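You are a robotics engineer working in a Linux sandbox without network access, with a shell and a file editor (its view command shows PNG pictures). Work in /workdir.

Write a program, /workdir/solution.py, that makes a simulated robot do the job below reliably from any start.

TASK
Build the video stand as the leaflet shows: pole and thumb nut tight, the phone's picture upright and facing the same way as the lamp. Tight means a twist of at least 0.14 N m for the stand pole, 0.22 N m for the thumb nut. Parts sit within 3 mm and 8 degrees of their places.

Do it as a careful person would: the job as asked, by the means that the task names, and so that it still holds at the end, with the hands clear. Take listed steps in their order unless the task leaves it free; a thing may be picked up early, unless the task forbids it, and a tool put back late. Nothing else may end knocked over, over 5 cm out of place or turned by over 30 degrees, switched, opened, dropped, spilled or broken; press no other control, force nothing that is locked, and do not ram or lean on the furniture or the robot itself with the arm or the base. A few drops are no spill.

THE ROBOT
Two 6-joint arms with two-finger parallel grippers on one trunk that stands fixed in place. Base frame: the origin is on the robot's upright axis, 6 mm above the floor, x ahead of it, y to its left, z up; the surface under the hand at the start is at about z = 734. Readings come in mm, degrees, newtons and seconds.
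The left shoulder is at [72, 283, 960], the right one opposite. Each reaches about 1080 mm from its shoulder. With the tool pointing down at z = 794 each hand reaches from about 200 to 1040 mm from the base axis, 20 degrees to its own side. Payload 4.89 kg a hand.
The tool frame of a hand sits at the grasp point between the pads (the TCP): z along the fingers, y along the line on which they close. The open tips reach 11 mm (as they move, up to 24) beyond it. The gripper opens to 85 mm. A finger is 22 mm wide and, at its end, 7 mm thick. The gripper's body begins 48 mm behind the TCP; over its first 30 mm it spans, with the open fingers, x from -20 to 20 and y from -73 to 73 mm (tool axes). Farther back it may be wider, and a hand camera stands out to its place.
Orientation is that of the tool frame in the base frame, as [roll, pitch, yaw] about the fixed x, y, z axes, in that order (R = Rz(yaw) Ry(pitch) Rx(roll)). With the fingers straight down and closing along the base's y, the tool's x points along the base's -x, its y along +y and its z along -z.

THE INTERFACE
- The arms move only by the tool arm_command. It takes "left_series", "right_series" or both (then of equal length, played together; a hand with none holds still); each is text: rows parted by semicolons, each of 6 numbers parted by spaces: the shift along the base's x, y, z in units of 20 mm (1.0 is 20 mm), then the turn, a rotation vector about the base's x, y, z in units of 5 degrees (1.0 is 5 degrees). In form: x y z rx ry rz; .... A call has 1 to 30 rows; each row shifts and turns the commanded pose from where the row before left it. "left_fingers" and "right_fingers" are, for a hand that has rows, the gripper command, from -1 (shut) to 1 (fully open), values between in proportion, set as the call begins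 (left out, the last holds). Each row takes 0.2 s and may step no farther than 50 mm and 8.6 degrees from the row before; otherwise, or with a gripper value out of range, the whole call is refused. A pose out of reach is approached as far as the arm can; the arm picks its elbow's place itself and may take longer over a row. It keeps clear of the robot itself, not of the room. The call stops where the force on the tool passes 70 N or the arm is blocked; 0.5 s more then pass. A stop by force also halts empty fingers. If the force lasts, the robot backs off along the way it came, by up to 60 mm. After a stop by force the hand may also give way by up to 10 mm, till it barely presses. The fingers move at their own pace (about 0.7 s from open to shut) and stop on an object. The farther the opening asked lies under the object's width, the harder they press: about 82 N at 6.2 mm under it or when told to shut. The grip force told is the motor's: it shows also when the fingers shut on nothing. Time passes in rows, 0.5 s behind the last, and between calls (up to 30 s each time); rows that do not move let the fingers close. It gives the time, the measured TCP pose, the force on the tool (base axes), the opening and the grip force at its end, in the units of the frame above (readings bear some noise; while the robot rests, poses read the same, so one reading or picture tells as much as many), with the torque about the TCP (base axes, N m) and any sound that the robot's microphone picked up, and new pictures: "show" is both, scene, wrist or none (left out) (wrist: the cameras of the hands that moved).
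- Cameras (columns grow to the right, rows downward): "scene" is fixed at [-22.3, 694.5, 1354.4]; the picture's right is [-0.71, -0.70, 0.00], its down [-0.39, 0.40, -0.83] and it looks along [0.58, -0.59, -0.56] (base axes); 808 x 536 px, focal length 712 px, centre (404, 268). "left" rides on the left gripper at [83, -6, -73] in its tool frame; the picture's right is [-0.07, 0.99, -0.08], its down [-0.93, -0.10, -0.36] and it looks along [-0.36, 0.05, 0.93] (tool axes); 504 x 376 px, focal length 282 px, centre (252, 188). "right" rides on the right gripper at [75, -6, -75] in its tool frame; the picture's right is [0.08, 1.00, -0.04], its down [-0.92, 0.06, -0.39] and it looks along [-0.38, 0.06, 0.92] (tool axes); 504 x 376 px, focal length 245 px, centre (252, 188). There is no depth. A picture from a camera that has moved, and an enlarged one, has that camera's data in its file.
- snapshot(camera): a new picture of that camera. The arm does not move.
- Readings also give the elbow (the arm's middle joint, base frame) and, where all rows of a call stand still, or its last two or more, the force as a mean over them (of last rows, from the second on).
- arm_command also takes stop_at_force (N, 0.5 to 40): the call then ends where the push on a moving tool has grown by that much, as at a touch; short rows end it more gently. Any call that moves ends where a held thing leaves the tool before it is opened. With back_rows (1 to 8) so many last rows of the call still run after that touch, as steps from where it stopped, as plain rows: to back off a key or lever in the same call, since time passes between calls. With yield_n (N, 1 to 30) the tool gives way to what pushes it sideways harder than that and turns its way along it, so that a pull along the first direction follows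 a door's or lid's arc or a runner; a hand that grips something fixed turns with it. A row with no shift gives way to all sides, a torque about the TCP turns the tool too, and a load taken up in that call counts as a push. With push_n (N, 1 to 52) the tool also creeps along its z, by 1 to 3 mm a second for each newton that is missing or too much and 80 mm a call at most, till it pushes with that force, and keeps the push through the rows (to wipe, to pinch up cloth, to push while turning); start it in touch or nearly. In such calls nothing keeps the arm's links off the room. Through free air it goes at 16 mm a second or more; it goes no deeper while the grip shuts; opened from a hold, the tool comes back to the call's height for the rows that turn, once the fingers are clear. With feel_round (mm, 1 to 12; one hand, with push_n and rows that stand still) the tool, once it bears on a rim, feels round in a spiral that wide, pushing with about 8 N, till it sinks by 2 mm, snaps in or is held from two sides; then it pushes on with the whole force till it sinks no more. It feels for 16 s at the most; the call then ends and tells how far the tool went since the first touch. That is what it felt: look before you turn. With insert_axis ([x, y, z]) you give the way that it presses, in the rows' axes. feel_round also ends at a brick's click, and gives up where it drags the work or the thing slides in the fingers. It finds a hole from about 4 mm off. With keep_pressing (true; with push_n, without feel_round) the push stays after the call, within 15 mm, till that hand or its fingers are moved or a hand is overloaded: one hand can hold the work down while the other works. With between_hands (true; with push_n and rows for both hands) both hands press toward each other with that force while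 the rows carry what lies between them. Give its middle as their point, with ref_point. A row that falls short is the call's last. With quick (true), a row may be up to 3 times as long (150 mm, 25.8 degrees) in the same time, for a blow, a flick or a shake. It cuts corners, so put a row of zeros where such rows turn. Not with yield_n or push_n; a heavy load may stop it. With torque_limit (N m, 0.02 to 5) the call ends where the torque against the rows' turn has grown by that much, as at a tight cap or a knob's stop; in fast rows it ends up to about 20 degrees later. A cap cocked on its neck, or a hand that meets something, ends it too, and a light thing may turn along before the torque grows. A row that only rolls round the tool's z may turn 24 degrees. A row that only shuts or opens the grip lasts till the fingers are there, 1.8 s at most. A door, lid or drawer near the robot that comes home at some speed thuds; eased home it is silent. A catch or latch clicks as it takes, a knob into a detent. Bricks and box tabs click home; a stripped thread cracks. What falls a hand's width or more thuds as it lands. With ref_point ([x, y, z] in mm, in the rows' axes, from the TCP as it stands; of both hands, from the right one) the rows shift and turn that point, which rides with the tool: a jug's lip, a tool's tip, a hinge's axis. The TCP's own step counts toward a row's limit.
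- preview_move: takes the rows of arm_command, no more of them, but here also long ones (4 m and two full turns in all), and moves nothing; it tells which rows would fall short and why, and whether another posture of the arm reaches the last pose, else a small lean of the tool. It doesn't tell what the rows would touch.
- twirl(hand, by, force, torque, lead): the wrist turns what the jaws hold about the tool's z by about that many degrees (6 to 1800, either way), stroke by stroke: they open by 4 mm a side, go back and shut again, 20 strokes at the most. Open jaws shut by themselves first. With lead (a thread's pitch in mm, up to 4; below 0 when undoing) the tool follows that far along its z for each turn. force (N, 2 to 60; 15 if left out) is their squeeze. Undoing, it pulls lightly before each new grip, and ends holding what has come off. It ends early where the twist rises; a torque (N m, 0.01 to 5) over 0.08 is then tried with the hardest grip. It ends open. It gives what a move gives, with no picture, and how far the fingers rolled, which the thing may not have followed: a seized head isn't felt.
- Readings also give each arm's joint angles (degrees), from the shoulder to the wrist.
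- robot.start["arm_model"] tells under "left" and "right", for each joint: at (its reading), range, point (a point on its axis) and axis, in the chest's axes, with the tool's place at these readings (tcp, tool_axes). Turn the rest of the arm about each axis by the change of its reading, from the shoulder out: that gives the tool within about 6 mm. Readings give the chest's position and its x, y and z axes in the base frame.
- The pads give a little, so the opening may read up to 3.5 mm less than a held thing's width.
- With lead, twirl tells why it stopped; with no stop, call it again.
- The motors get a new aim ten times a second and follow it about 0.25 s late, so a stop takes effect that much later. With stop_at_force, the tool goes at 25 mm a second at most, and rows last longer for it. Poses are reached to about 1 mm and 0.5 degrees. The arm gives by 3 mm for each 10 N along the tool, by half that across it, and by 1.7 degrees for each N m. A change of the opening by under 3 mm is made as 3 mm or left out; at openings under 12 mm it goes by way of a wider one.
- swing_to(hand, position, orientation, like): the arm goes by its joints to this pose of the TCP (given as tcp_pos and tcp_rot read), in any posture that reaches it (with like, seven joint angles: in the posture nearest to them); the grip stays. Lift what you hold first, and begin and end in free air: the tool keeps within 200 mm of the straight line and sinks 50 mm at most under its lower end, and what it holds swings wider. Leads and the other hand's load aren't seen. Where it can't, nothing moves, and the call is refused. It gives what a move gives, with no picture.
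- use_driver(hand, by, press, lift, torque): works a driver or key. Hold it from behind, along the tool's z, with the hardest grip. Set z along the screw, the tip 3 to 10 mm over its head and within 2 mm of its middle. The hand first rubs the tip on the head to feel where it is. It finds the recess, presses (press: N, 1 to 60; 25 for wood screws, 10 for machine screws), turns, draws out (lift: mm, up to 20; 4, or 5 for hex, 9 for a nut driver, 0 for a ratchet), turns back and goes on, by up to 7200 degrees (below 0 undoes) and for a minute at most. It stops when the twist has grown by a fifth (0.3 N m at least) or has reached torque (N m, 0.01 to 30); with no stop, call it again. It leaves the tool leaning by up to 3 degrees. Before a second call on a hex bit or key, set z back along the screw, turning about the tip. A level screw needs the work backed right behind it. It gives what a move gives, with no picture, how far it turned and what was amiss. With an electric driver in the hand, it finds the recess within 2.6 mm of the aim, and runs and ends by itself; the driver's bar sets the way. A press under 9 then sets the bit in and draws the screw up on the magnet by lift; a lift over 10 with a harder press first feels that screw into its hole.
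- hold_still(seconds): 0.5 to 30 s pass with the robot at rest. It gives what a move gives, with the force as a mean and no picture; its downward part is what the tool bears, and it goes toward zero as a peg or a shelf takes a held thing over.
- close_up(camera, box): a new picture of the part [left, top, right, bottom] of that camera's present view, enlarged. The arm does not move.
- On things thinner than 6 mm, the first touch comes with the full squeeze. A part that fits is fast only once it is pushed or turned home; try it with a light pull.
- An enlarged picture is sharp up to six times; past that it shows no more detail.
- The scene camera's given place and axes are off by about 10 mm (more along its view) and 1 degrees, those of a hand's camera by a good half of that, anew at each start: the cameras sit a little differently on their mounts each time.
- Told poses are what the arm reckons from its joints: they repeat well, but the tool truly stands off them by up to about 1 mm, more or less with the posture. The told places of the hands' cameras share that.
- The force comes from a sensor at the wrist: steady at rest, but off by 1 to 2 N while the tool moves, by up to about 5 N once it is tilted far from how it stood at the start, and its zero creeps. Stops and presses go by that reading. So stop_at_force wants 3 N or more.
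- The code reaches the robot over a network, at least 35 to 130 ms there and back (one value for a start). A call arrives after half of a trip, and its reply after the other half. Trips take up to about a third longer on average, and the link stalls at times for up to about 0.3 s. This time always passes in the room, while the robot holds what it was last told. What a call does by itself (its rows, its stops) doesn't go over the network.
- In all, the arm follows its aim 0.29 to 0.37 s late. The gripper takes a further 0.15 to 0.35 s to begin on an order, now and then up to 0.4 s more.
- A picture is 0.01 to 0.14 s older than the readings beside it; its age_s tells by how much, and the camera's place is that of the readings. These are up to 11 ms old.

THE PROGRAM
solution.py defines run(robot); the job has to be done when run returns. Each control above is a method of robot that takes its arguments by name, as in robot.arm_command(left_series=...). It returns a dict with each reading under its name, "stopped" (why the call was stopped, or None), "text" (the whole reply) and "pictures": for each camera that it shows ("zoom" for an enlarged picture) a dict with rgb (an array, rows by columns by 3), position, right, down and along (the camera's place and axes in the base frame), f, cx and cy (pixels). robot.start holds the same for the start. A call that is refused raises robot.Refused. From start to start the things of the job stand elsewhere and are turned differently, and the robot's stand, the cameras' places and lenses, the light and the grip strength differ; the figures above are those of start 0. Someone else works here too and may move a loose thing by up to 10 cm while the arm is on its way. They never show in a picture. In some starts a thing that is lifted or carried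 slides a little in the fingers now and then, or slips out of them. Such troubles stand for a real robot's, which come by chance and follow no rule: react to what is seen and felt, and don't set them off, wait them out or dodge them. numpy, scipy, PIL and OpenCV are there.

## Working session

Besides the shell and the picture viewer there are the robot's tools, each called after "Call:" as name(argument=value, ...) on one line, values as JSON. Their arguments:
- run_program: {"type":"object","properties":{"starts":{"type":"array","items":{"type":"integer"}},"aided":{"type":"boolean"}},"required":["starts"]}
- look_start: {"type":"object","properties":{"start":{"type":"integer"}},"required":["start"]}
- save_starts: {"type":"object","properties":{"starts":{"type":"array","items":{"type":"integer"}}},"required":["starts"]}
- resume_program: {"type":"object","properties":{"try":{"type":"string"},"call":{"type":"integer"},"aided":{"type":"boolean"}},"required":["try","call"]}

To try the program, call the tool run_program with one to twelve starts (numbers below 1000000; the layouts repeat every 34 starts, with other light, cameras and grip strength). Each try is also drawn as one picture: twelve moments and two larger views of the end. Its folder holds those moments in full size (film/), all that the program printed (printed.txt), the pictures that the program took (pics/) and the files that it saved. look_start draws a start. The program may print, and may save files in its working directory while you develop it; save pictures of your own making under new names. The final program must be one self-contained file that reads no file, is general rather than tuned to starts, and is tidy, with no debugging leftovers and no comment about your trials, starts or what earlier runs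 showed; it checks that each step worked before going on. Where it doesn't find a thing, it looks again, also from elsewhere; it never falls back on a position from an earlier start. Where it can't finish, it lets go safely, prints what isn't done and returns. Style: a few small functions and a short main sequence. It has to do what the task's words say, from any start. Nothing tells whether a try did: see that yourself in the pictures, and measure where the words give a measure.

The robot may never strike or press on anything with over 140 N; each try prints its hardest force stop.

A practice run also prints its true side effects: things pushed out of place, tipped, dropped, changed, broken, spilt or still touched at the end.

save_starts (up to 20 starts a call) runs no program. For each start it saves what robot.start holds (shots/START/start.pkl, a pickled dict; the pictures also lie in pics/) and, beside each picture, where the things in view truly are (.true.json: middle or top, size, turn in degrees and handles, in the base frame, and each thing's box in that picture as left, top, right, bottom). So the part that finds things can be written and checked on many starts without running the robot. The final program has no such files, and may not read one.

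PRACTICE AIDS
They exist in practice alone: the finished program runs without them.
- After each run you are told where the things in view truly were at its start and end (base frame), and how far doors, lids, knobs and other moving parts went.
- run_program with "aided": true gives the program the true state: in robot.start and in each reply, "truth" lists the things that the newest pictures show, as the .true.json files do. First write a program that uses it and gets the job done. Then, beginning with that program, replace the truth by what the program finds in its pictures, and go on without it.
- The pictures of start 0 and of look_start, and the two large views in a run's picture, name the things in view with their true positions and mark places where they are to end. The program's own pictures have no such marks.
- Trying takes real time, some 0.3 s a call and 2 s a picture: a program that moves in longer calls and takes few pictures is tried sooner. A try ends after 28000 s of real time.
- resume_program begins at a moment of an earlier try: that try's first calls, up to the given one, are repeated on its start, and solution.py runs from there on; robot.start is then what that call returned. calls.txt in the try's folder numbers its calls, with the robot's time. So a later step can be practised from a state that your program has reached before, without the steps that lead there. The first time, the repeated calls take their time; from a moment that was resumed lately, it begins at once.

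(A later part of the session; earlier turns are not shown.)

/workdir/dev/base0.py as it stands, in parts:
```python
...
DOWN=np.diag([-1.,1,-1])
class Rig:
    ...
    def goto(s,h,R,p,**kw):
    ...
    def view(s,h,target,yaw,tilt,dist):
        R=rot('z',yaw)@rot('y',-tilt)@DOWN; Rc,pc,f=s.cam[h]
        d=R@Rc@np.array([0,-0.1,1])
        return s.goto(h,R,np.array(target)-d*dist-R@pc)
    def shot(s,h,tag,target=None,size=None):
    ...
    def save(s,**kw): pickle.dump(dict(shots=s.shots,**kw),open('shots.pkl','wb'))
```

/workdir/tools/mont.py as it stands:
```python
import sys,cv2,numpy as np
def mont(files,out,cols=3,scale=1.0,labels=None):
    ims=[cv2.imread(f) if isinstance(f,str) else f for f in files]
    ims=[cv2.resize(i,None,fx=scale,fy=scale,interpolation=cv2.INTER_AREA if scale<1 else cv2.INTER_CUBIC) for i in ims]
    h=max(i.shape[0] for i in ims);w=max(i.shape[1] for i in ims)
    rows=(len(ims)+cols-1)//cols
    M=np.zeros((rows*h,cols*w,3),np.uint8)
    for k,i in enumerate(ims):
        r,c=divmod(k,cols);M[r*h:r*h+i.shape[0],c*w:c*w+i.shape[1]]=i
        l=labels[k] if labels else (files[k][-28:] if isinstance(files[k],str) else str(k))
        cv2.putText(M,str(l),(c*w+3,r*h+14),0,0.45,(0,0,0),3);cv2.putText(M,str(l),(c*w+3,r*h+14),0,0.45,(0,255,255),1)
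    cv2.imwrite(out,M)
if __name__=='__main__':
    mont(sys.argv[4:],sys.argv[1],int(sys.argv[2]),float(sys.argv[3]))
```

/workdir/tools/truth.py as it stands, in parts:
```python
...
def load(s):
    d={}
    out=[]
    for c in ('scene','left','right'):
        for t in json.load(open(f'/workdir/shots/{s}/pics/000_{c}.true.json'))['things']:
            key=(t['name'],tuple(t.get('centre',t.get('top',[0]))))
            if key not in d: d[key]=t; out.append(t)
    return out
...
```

View /workdir/view/a.png

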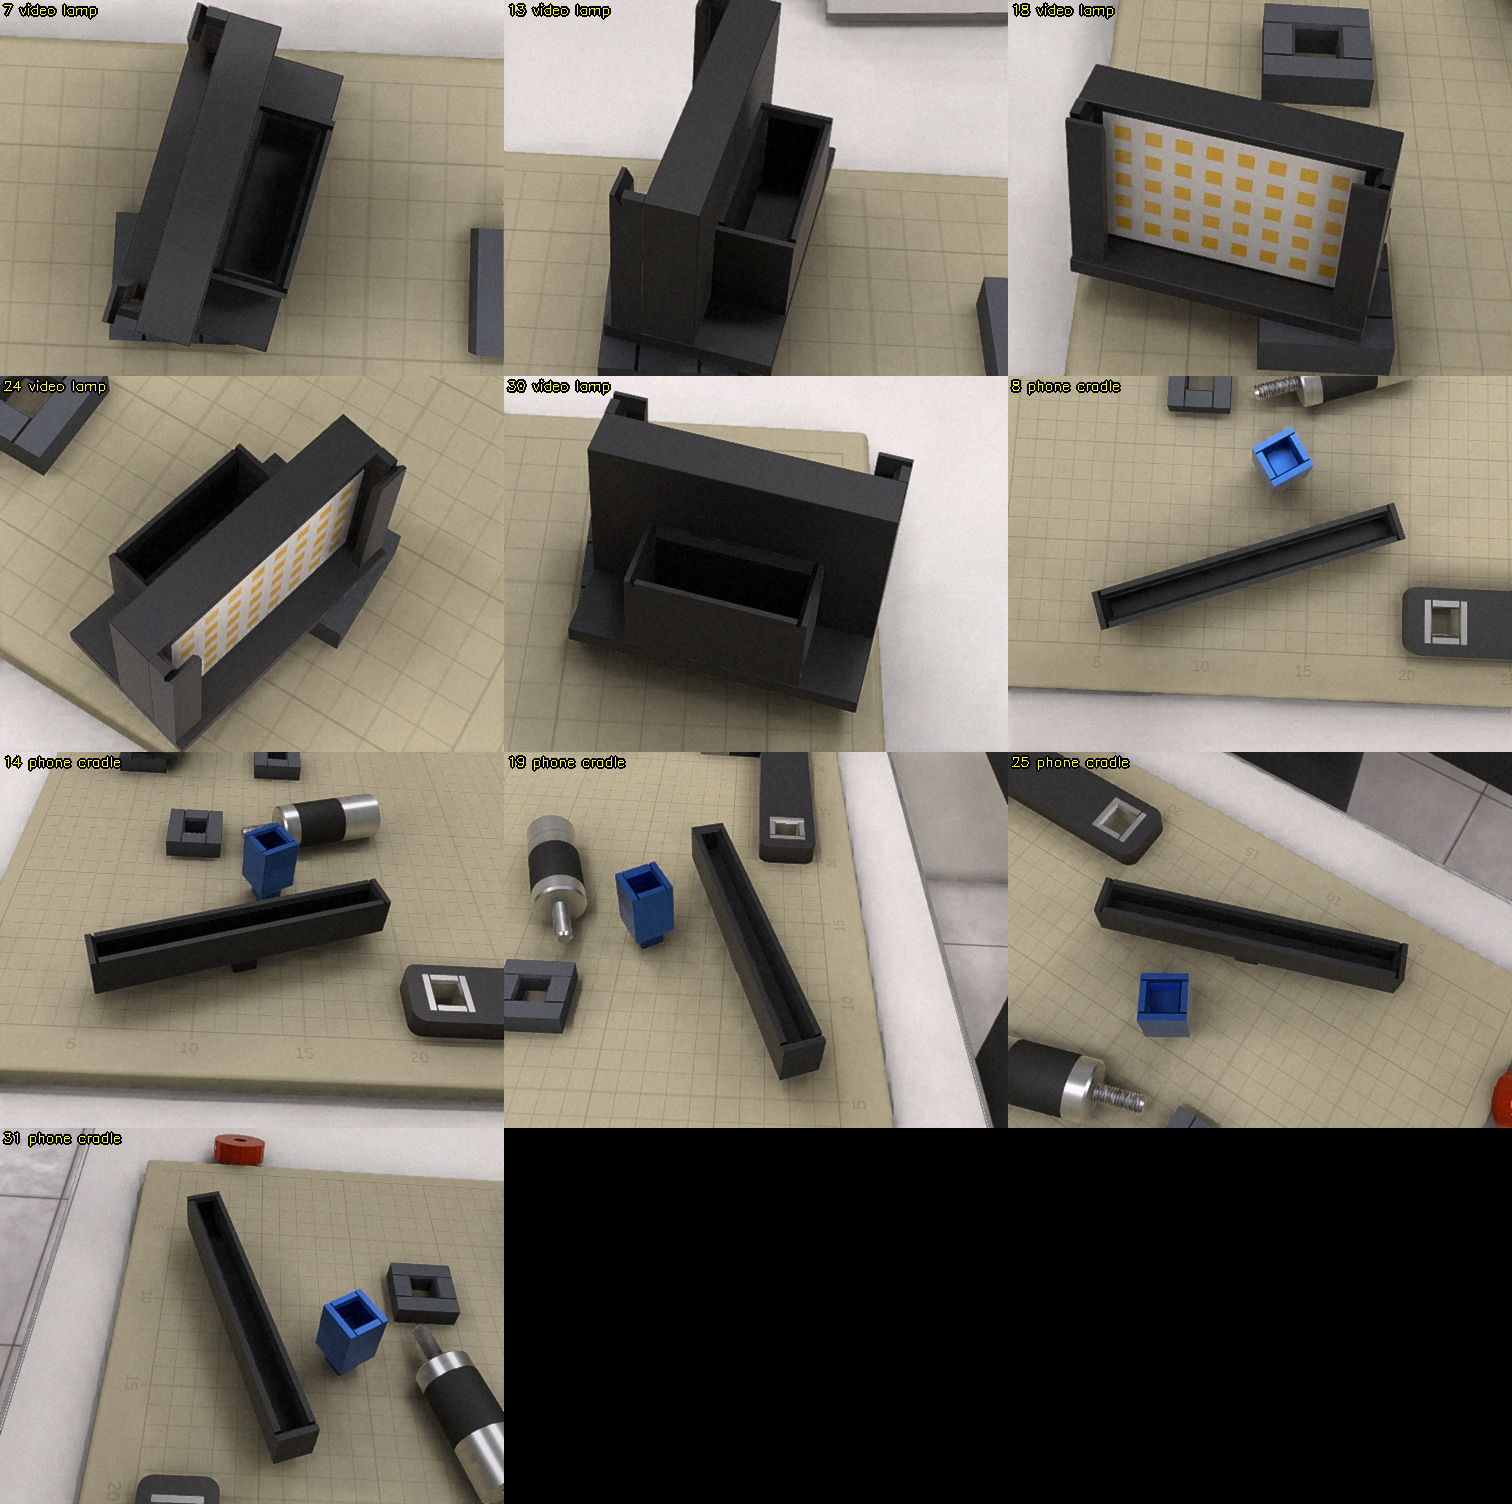

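View /workdir/view/b.png

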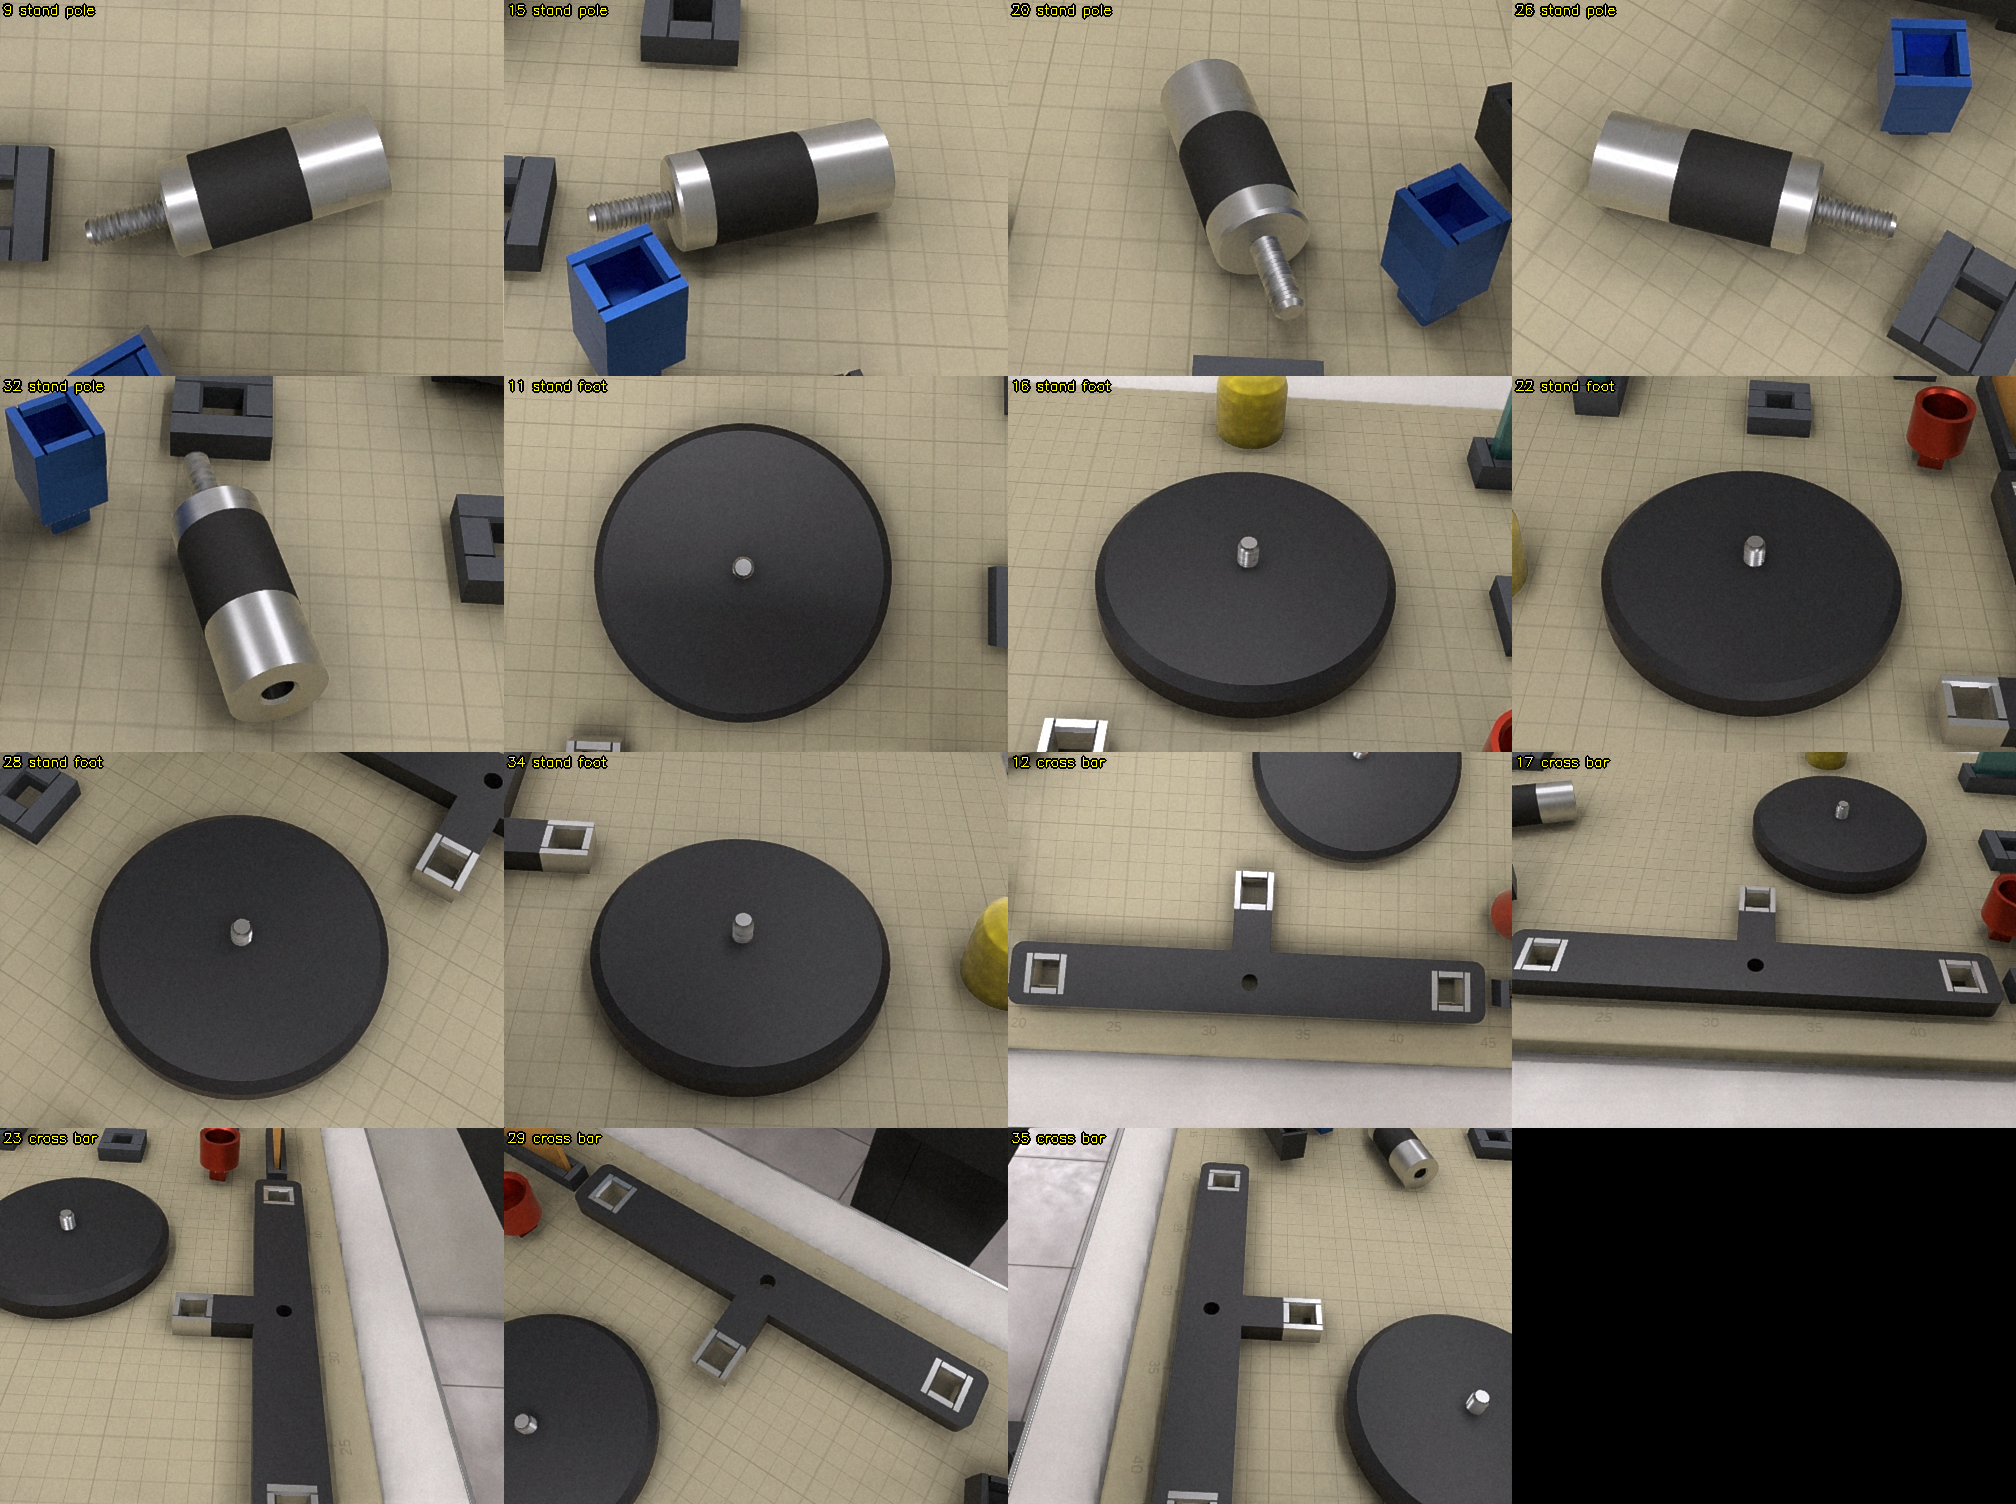

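```bash
cd /workdir; python3 - <<'E'
import sys,pickle
sys.path.insert(0,'tools')
from mont import mont
D=pickle.load(open('runs/005_start8/shots.pkl','rb'))['shots']
print([(i,c['tag'][:12]) for i,c in enumerate(D) if i>35])
def idx(t): return [i for i,c in enumerate(D) if c['tag']==t]
sel=idx('microphone holder')[:3]+idx('thumb nut')[:1]+idx('microphone')[1:3]+idx('windscreen')[:2]+idx('lamp battery')[1:3]+idx('amber diffuser')[:3]+idx('demo phone')[1:4]
mont([D[i]['rgb'][::-1,::-1,::-1].copy() for i in sel],'view/a.png',4,0.85,sel)
E
```

```text
[(36, 'wide'), (37, 'wide'), (38, 'wide'), (39, 'wide'), (40, 'wide'), (41, 'wide'), (42, 'wide'), (43, 'riser'), (44, 'microphone h'), (45, 'microphone'), (46, 'windscreen'), (47, 'lamp battery'), (48, 'amber diffus'), (49, 'demo phone'), (50, 'riser'), (51, 'microphone h'), (52, 'microphone'), (53, 'windscreen'), (54, 'lamp battery'), (55, 'amber diffus'), (56, 'demo phone'), (57, 'riser'), (58, 'microphone h'), (59, 'microphone'), (60, 'windscreen'), (61, 'lamp battery'), (62, 'amber diffus'), (63, 'demo phone'), (64, 'riser'), (65, 'microphone h'), (66, 'microphone'), (67, 'windscreen'), (68, 'lamp battery'), (69, 'amber diffus'), (70, 'demo phone'), (71, 'riser'), (72, 'microphone h'), (73, 'microphone'), (74, 'windscreen'), (75, 'lamp battery'), (76, 'amber diffus'), (77, 'demo phone')]
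```

View /workdir/view/a.png

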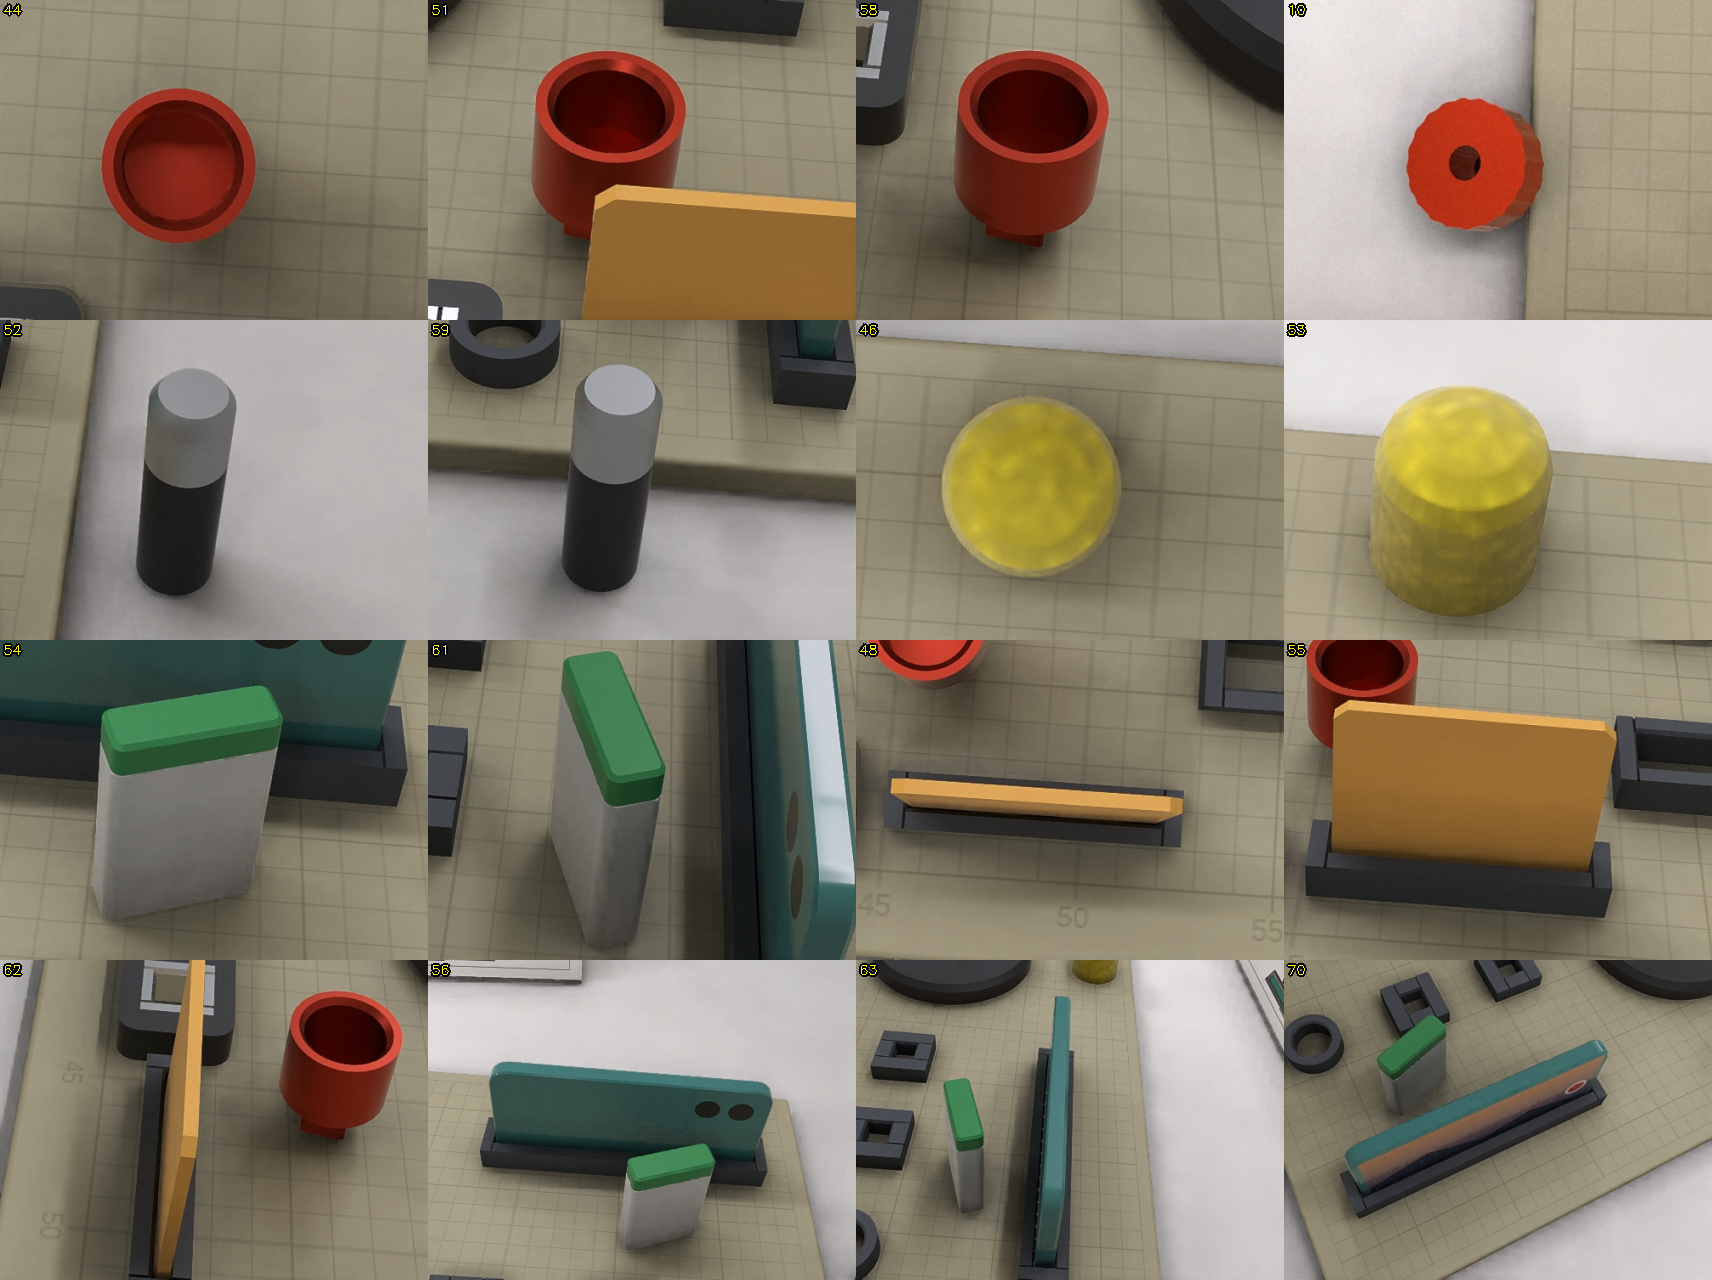

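```bash
cd /workdir; cat > dev/cal0.py <<'E'
import numpy as np,cv2,pickle,itertools,time,sys
from scipy.spatial.transform import Rotation as Rot
from scipy.optimize import least_squares
np.set_printoptions(precision=3,suppress=True,linewidth=200)
def cam(c): return np.array([c['right'],c['down'],c['along']]).T,np.array(c['position'])
def calibrate(D,names,pairs=None,extra=False):
    sift=cv2.SIFT_create(1500,contrastThreshold=0.02);F=[]
    for c in D:
        k,d=sift.detectAndCompute(cv2.cvtColor(c['rgb'],cv2.COLOR_RGB2GRAY),None)
        u=np.array([p.pt for p in k])+0.25
        F.append((np.c_[(u-[c['cx'],c['cy']])/c['f'],np.ones(len(u))],d))
    I=[];J=[];A=[];B=[]
    for i,j in pairs or itertools.combinations(range(len(D)),2):
        m=[a for a,b in cv2.BFMatcher().knnMatch(F[i][1],F[j][1],k=2) if a.distance<0.75*b.distance]
        for a in m:
            if D[i]['hand']==D[j]['hand'] and D[i]['tag']=='wide' and np.linalg.norm(F[i][0][a.queryIdx]-F[j][0][a.trainIdx])<0.02: continue
            I.append(i);J.append(j);A.append(F[i][0][a.queryIdx]);B.append(F[j][0][a.trainIdx])
    I,J,A,B=map(np.array,(I,J,A,B))
    R0=np.array([cam(c)[0] for c in D]);P0=np.array([cam(c)[1] for c in D]);H=np.array([names.index(c['hand']) for c in D])
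    def res(x):
        x=x.reshape(-1,8)[H];R=R0@Rot.from_rotvec(x[:,3:6],degrees=True).as_matrix();P=P0+np.einsum('nij,nj->ni',R0,x[:,:3])
        def un(A,I):
            A=A.copy()
            if extra: A[:,:2]*=(1+x[I,6]/100+x[I,7]/100*(A[:,:2]**2).sum(1))[:,None]
            return A
        a=np.einsum('nij,nj->ni',R[I],un(A,I));b=np.einsum('nij,nj->ni',R[J],un(B,J));n=np.cross(a,b)
        return ((P[I]-P[J])*n).sum(1)/np.linalg.norm(n,axis=1)
    x=np.zeros(8*len(names));ok=np.abs(res(x))<30;I,J,A,B=I[ok],J[ok],A[ok],B[ok]
    for s in (5,1.5,0.4):
        x=least_squares(lambda x:np.r_[res(x),x*0.02],x,loss='cauchy',f_scale=s).x
    r=res(x);print(len(r),'median',np.median(np.abs(r)),(np.abs(r)<1).mean())
    return dict(zip(names,x.reshape(-1,8)))
if __name__=='__main__':
    D=pickle.load(open('runs/005_start8/shots.pkl','rb'))['shots']
    W=[c for c in D if c['tag']=='wide']
    t=time.time();print(calibrate(W,['left','right']),time.time()-t)
    print(calibrate(W,['left','right'],extra=True))
    print(calibrate(W[:7],['left']),calibrate(W[7:],['right']))
    print(calibrate(D[7:36],['left']),calibrate(D[43:],['right']))
    print(calibrate(D[:36],['left']),calibrate(D[36:],['right']))
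E
python3 dev/cal0.py
```

```text
4038 median 1.0960821019698868 0.47374938088162455
{'left': array([-0.237, -0.878, -0.91 , -0.298, -0.883, -0.047,  0.   ,  0.   ]), 'right': array([-8.017,  1.352, 12.097,  0.423, -0.154, -0.111,  0.   ,  0.   ])} 1.7527575492858887
4038 median 1.1055402056378434 0.4735017335314512
{'left': array([ 0.033,  1.521,  1.426, -0.076, -0.907, -0.092,  1.208,  0.003]), 'right': array([-10.72 ,  -5.846,   0.785,  -0.607,   0.115,  -0.275,  -3.251,   1.129])}
1245 median 0.7161199789946958 0.5863453815261044
637 median 1.1708701718559238 0.4772370486656201
{'left': array([-1.248, -1.093, -1.918, -0.371, -0.772, -0.103,  0.   ,  0.   ])} {'right': array([-6.45 ,  1.86 , 14.461,  0.561, -0.334,  0.021,  0.   ,  0.   ])}
2565 median 9.752568239429737 0.16335282651072125
1783 median 9.169650757254484 0.1531127313516545
{'left': array([-5.431, -0.017, -1.183, -0.191,  0.049,  0.076,  0.   ,  0.   ])} {'right': array([-4.895, -6.199, 84.42 ,  0.492, -0.006, -2.407,  0.   ,  0.   ])}
5202 median 5.694173705013854 0.2779700115340254
3209 median 7.9447335270923745 0.22312246805858524
{'left': array([-0.686, -0.865, -0.991, -0.308, -0.806, -0.218,  0.   ,  0.   ])} {'right': array([-7.037,  1.555, 14.088,  0.47 , -0.235, -0.174,  0.   ,  0.   ])}
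```

```bash
cd /workdir; cat dev/base0.py - > solution.py <<'E'
def run(robot):
    np.set_printoptions(precision=2,suppress=True,linewidth=200)
    g=Rig(robot); truth=robot.start['truth']
    T={t['name']:t for t in truth}
    B=np.array(T['beige work board']['centre'])
    def settle(h,show=False):
        P=[np.r_[g.r[h+'_tcp_pos'],g.r[h+'_tcp_rot']]]
        for i in range(4 if show else 1):
            g.r=robot.hold_still(seconds=0.5 if show else 1.5);P.append(np.r_[g.r[h+'_tcp_pos'],g.r[h+'_tcp_rot']])
        if show: print(g.err,*[(p-P[0]+180)%360-180 for p in P[1:]])
    for h,o,sg in (('left','right',1),('right','left',-1)):
        g.goto(o,DOWN,np.array([420,-sg*600,1050]))
        for yaw,tilt,dy in ((0,0,0),(80,0,100),(130,0,0),(0,15,150),(-80,0,100),(-130,0,0),(0,-20,200)):
            if g.view(h,B+[0,sg*dy,0],yaw,tilt,400): settle(h,h=='left'); r=g.shot(h,'wide')
        if h=='left':
          for d in (0,0,0.01,0.01,0.01,0.025,0.025,-0.025,-0.025,0.05,-0.05,0.25,-0.25):
            g.r=robot.arm_command(left_series=f'{d} 0 0 0 0 0;0 0 0 0 0 0');print(d*20,g.r['left_tcp_pos'],g.r['left_tcp_rot'])
        names={'left':['video lamp','phone cradle','stand pole','thumb nut','stand foot','cross bar'],'right':['riser','microphone holder','microphone','windscreen','lamp battery','amber diffuser','demo phone']}[h]
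        for yaw,tilt in ((0,-15),(0,25),(-sg*90,35),(-sg*150,5),(sg*90,35)):
            for n in names:
                c=np.array(T[n]['centre']); sz=max(T[n].get('size',[40]))*1.35
                if n=='riser': c=np.array([384,149,764])
                if g.view(h,c,yaw,tilt,300): settle(h); g.shot(h,n,c,min(sz,200))
    g.save(truth=truth,start=robot.start)
E
```

```text
(no output)
```

Call:
run_program(starts=[8], aided=true)

```text
start 8: the program ran to its end; ended at 393 s after 267 calls; force stops 0; side effects: none; picture: runs/006_start8/film.png
truly, at the start (base frame, mm): stand foot middle [447.0, -88.0, 758.0], turned -173.0 degrees; cross bar middle [341.0, -38.0, 750.0], turned 92.0 degrees; riser middle [384.0, 149.0, 764.0], turned 34.0 degrees; riser middle [599.0, 81.0, 752.0], turned -13.0 degrees; phone cradle middle [335.0, 160.0, 760.0], turned 111.0 degrees; demo phone middle [532.0, -263.0, 776.0], turned 92.0 degrees; video lamp middle [532.0, 223.0, 774.0], turned 168.0 degrees; amber diffuser middle [327.0, -207.0, 773.0], turned -88.0 degrees; lamp battery middle [492.0, -282.0, 773.0], turned -69.0 degrees; microphone holder middle [366.0, -177.0, 762.0], turned -9.0 degrees; microphone middle [479.0, -390.0, 765.0], turned -14.0 degrees; windscreen middle [552.0, -84.0, 763.0]; stand pole middle [434.0, 126.0, 757.0], turned 20.0 degrees; thumb nut middle [325.0, 303.0, 743.0], turned 111.0 degrees; video stand leaflet middle [765.0, 1.0, 865.0], turned -83.0 degrees; beige work board middle [430.0, -35.0, 745.0], turned -88.0 degrees
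truly, at the end (base frame, mm): stand foot middle [447.0, -88.0, 758.0], turned -173.0 degrees; cross bar middle [341.0, -38.0, 750.0], turned 92.0 degrees; riser middle [384.0, 149.0, 764.0], turned 34.0 degrees; riser middle [599.0, 81.0, 752.0], turned -13.0 degrees; phone cradle middle [335.0, 160.0, 760.0], turned 111.0 degrees; demo phone middle [532.0, -263.0, 776.0], turned 92.0 degrees; video lamp middle [532.0, 223.0, 774.0], turned 168.0 degrees; amber diffuser middle [327.0, -207.0, 773.0], turned -88.0 degrees; lamp battery middle [492.0, -282.0, 773.0], turned -69.0 degrees; microphone holder middle [366.0, -177.0, 762.0], turned -9.0 degrees; microphone middle [479.0, -390.0, 765.0], turned -14.0 degrees; windscreen middle [552.0, -84.0, 763.0]; stand pole middle [434.0, 126.0, 757.0], turned 20.0 degrees; thumb nut middle [325.0, 303.0, 743.0], turned 111.0 degrees; beige work board middle [430.0, -35.0, 745.0], turned -88.0 degrees; video stand leaflet middle [765.0, 1.0, 865.0], turned -83.0 degrees
[-0.56 -0.27 -0.43  0.2  -0.1   0.  ] [ 0.4  0.3 -0.1  0.2 -0.1  0. ] [ 0.4  0.3 -0.1  0.2 -0.1  0. ] [ 0.4  0.3 -0.1  0.2 -0.1  0. ] [ 0.4  0.3 -0.1  0.2 -0.1  0. ]
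[ 0.11 -0.07  0.47 -0.3   0.05  0.1 ] [-0.1  0.   0.   0.   0.   0. ] [0. 0. 0. 0. 0. 0.] [-0.1  0.   0.   0.   0.   0. ] [0. 0. 0. 0. 0. 0.]
[ 0.17 -0.4   0.17  0.18  0.41  0.1 ] [ 0.   0.4  0.   0.  -0.1 -0.1] [ 0.   0.4 -0.1  0.  -0.1 -0.1] [ 0.   0.4 -0.1  0.  -0.1 -0.1] [-0.1  0.4 -0.1  0.  -0.1 -0.1]
[ 0.93 -0.57  0.12 -0.19  0.1  -0.25] [-0.1 -0.1 -0.1  0.   0.   0.1] [-0.1 -0.1 -0.1  0.   0.   0.1] [-0.1 -0.1 -0.1  0.   0.   0.1] [-0.1 -0.1 -0.1  0.   0.   0.1]
[-0.25  0.22  0.37  0.08  0.12 -0.1 ] [0.  0.  0.  0.  0.  0.1] [0.1 0.  0.  0.  0.  0.1] [0.1 0.  0.  0.  0.  0.1] [0.1 0.  0.  0.  0.  0.1]
[ 0.33 -0.15 -0.13  0.08 -0.06 -0.2 ] [ 0.   0.2  0.2 -0.1  0.1  0.1] [ 0.   0.2  0.2 -0.1  0.1  0.1] [ 0.   0.2  0.2 -0.1  0.1  0.1] [ 0.   0.2  0.2 -0.1  0.1  0.1]
[ 1.53  0.23 -0.33  0.   -0.2   0.2 ] [-0.2 -0.2  0.5  0.   0.  -0.1] [-0.2 -0.2  0.5  0.   0.  -0.1] [-0.2 -0.2  0.5  0.   0.  -0.1] [-0.2 -0.2  0.5  0.   0.  -0.1]
0 [499.6, 164.6, 1046.0] [180.0, -19.8, -179.9]
0 [499.6, 164.6, 1046.0] [180.0, -19.8, -179.9]
0.2 [499.6, 164.6, 1046.0] [180.0, -19.8, -179.9]
0.2 [499.6, 164.6, 1046.0] [180.0, -19.8, -179.9]
0.2 [499.6, 164.6, 1046.0] [180.0, -19.8, -179.9]
0.5 [501.0, 164.4, 1046.1] [180.0, -19.8, -179.9]
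0.5 [501.0, 164.4, 1046.1] [180.0, -19.8, -179.9]
-0.5 [501.0, 164.4, 1046.1] [180.0, -19.8, -179.9]
-0.5 [501.0, 164.4, 1046.1] [180.0, -19.8, -179.9]
1.0 [501.0, 164.4, 1046.1] [180.0, -19.8, -179.9]
-1.0 [501.0, 164.4, 1046.1] [180.0, -19.8, -179.9]
5.0 [504.9, 164.6, 1046.0] [180.0, -19.8, -179.9]
-5.0 [499.9, 164.8, 1046.3] [180.0, -19.8, -179.9]
unreachable [227.78 302.1  929.29]
unreachable [387.98 280.6  934.86]
```

```bash
cd /workdir; sed -i 's/005_start8/006_start8/' dev/cal0.py; python3 dev/cal0.py
```

```text
3995 median 0.8898455140420372 0.5319148936170213
{'left': array([-1.36 ,  0.463, -0.66 , -0.14 , -0.712, -0.069, -0.   , -0.   ]), 'right': array([-6.817,  1.696, 12.26 ,  0.462, -0.254, -0.187,  0.   ,  0.   ])} 1.3513286113739014
3995 median 0.990995380292325 0.5026282853566959
{'left': array([-0.873,  1.936,  0.444,  0.006, -0.772, -0.021,  0.556, -0.106]), 'right': array([-11.782,  -5.553,  -0.061,  -0.499,   0.274,  -0.291,  -3.43 ,   0.488])}
1275 median 0.588362906700082 0.611764705882353
687 median 0.8506676310308985 0.5225618631732168
{'left': array([-1.485,  0.303, -0.23 , -0.15 , -0.682, -0.17 ,  0.   ,  0.   ])} {'right': array([-6.455,  2.084, 13.689,  0.558, -0.303, -0.064,  0.   ,  0.   ])}
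2530 median 10.955894951960033 0.13754940711462452
1774 median 8.750864756606573 0.1471251409244645
{'left': array([-4.484,  1.558, -0.452,  0.095, -0.108, -0.033,  0.   ,  0.   ])} {'right': array([  0.875, -17.349, 111.778,  -1.712,  -1.598,  -1.31 ,   0.   ,   0.   ])}
5016 median 6.430502380590349 0.2809011164274322
3309 median 7.6084816088826885 0.2357207615593835
{'left': array([-1.461,  0.042, -0.121, -0.167, -0.677, -0.201,  0.   ,  0.   ])} {'right': array([-7.139,  2.482, 13.565,  0.613, -0.218, -0.103,  0.   ,  0.   ])}
```

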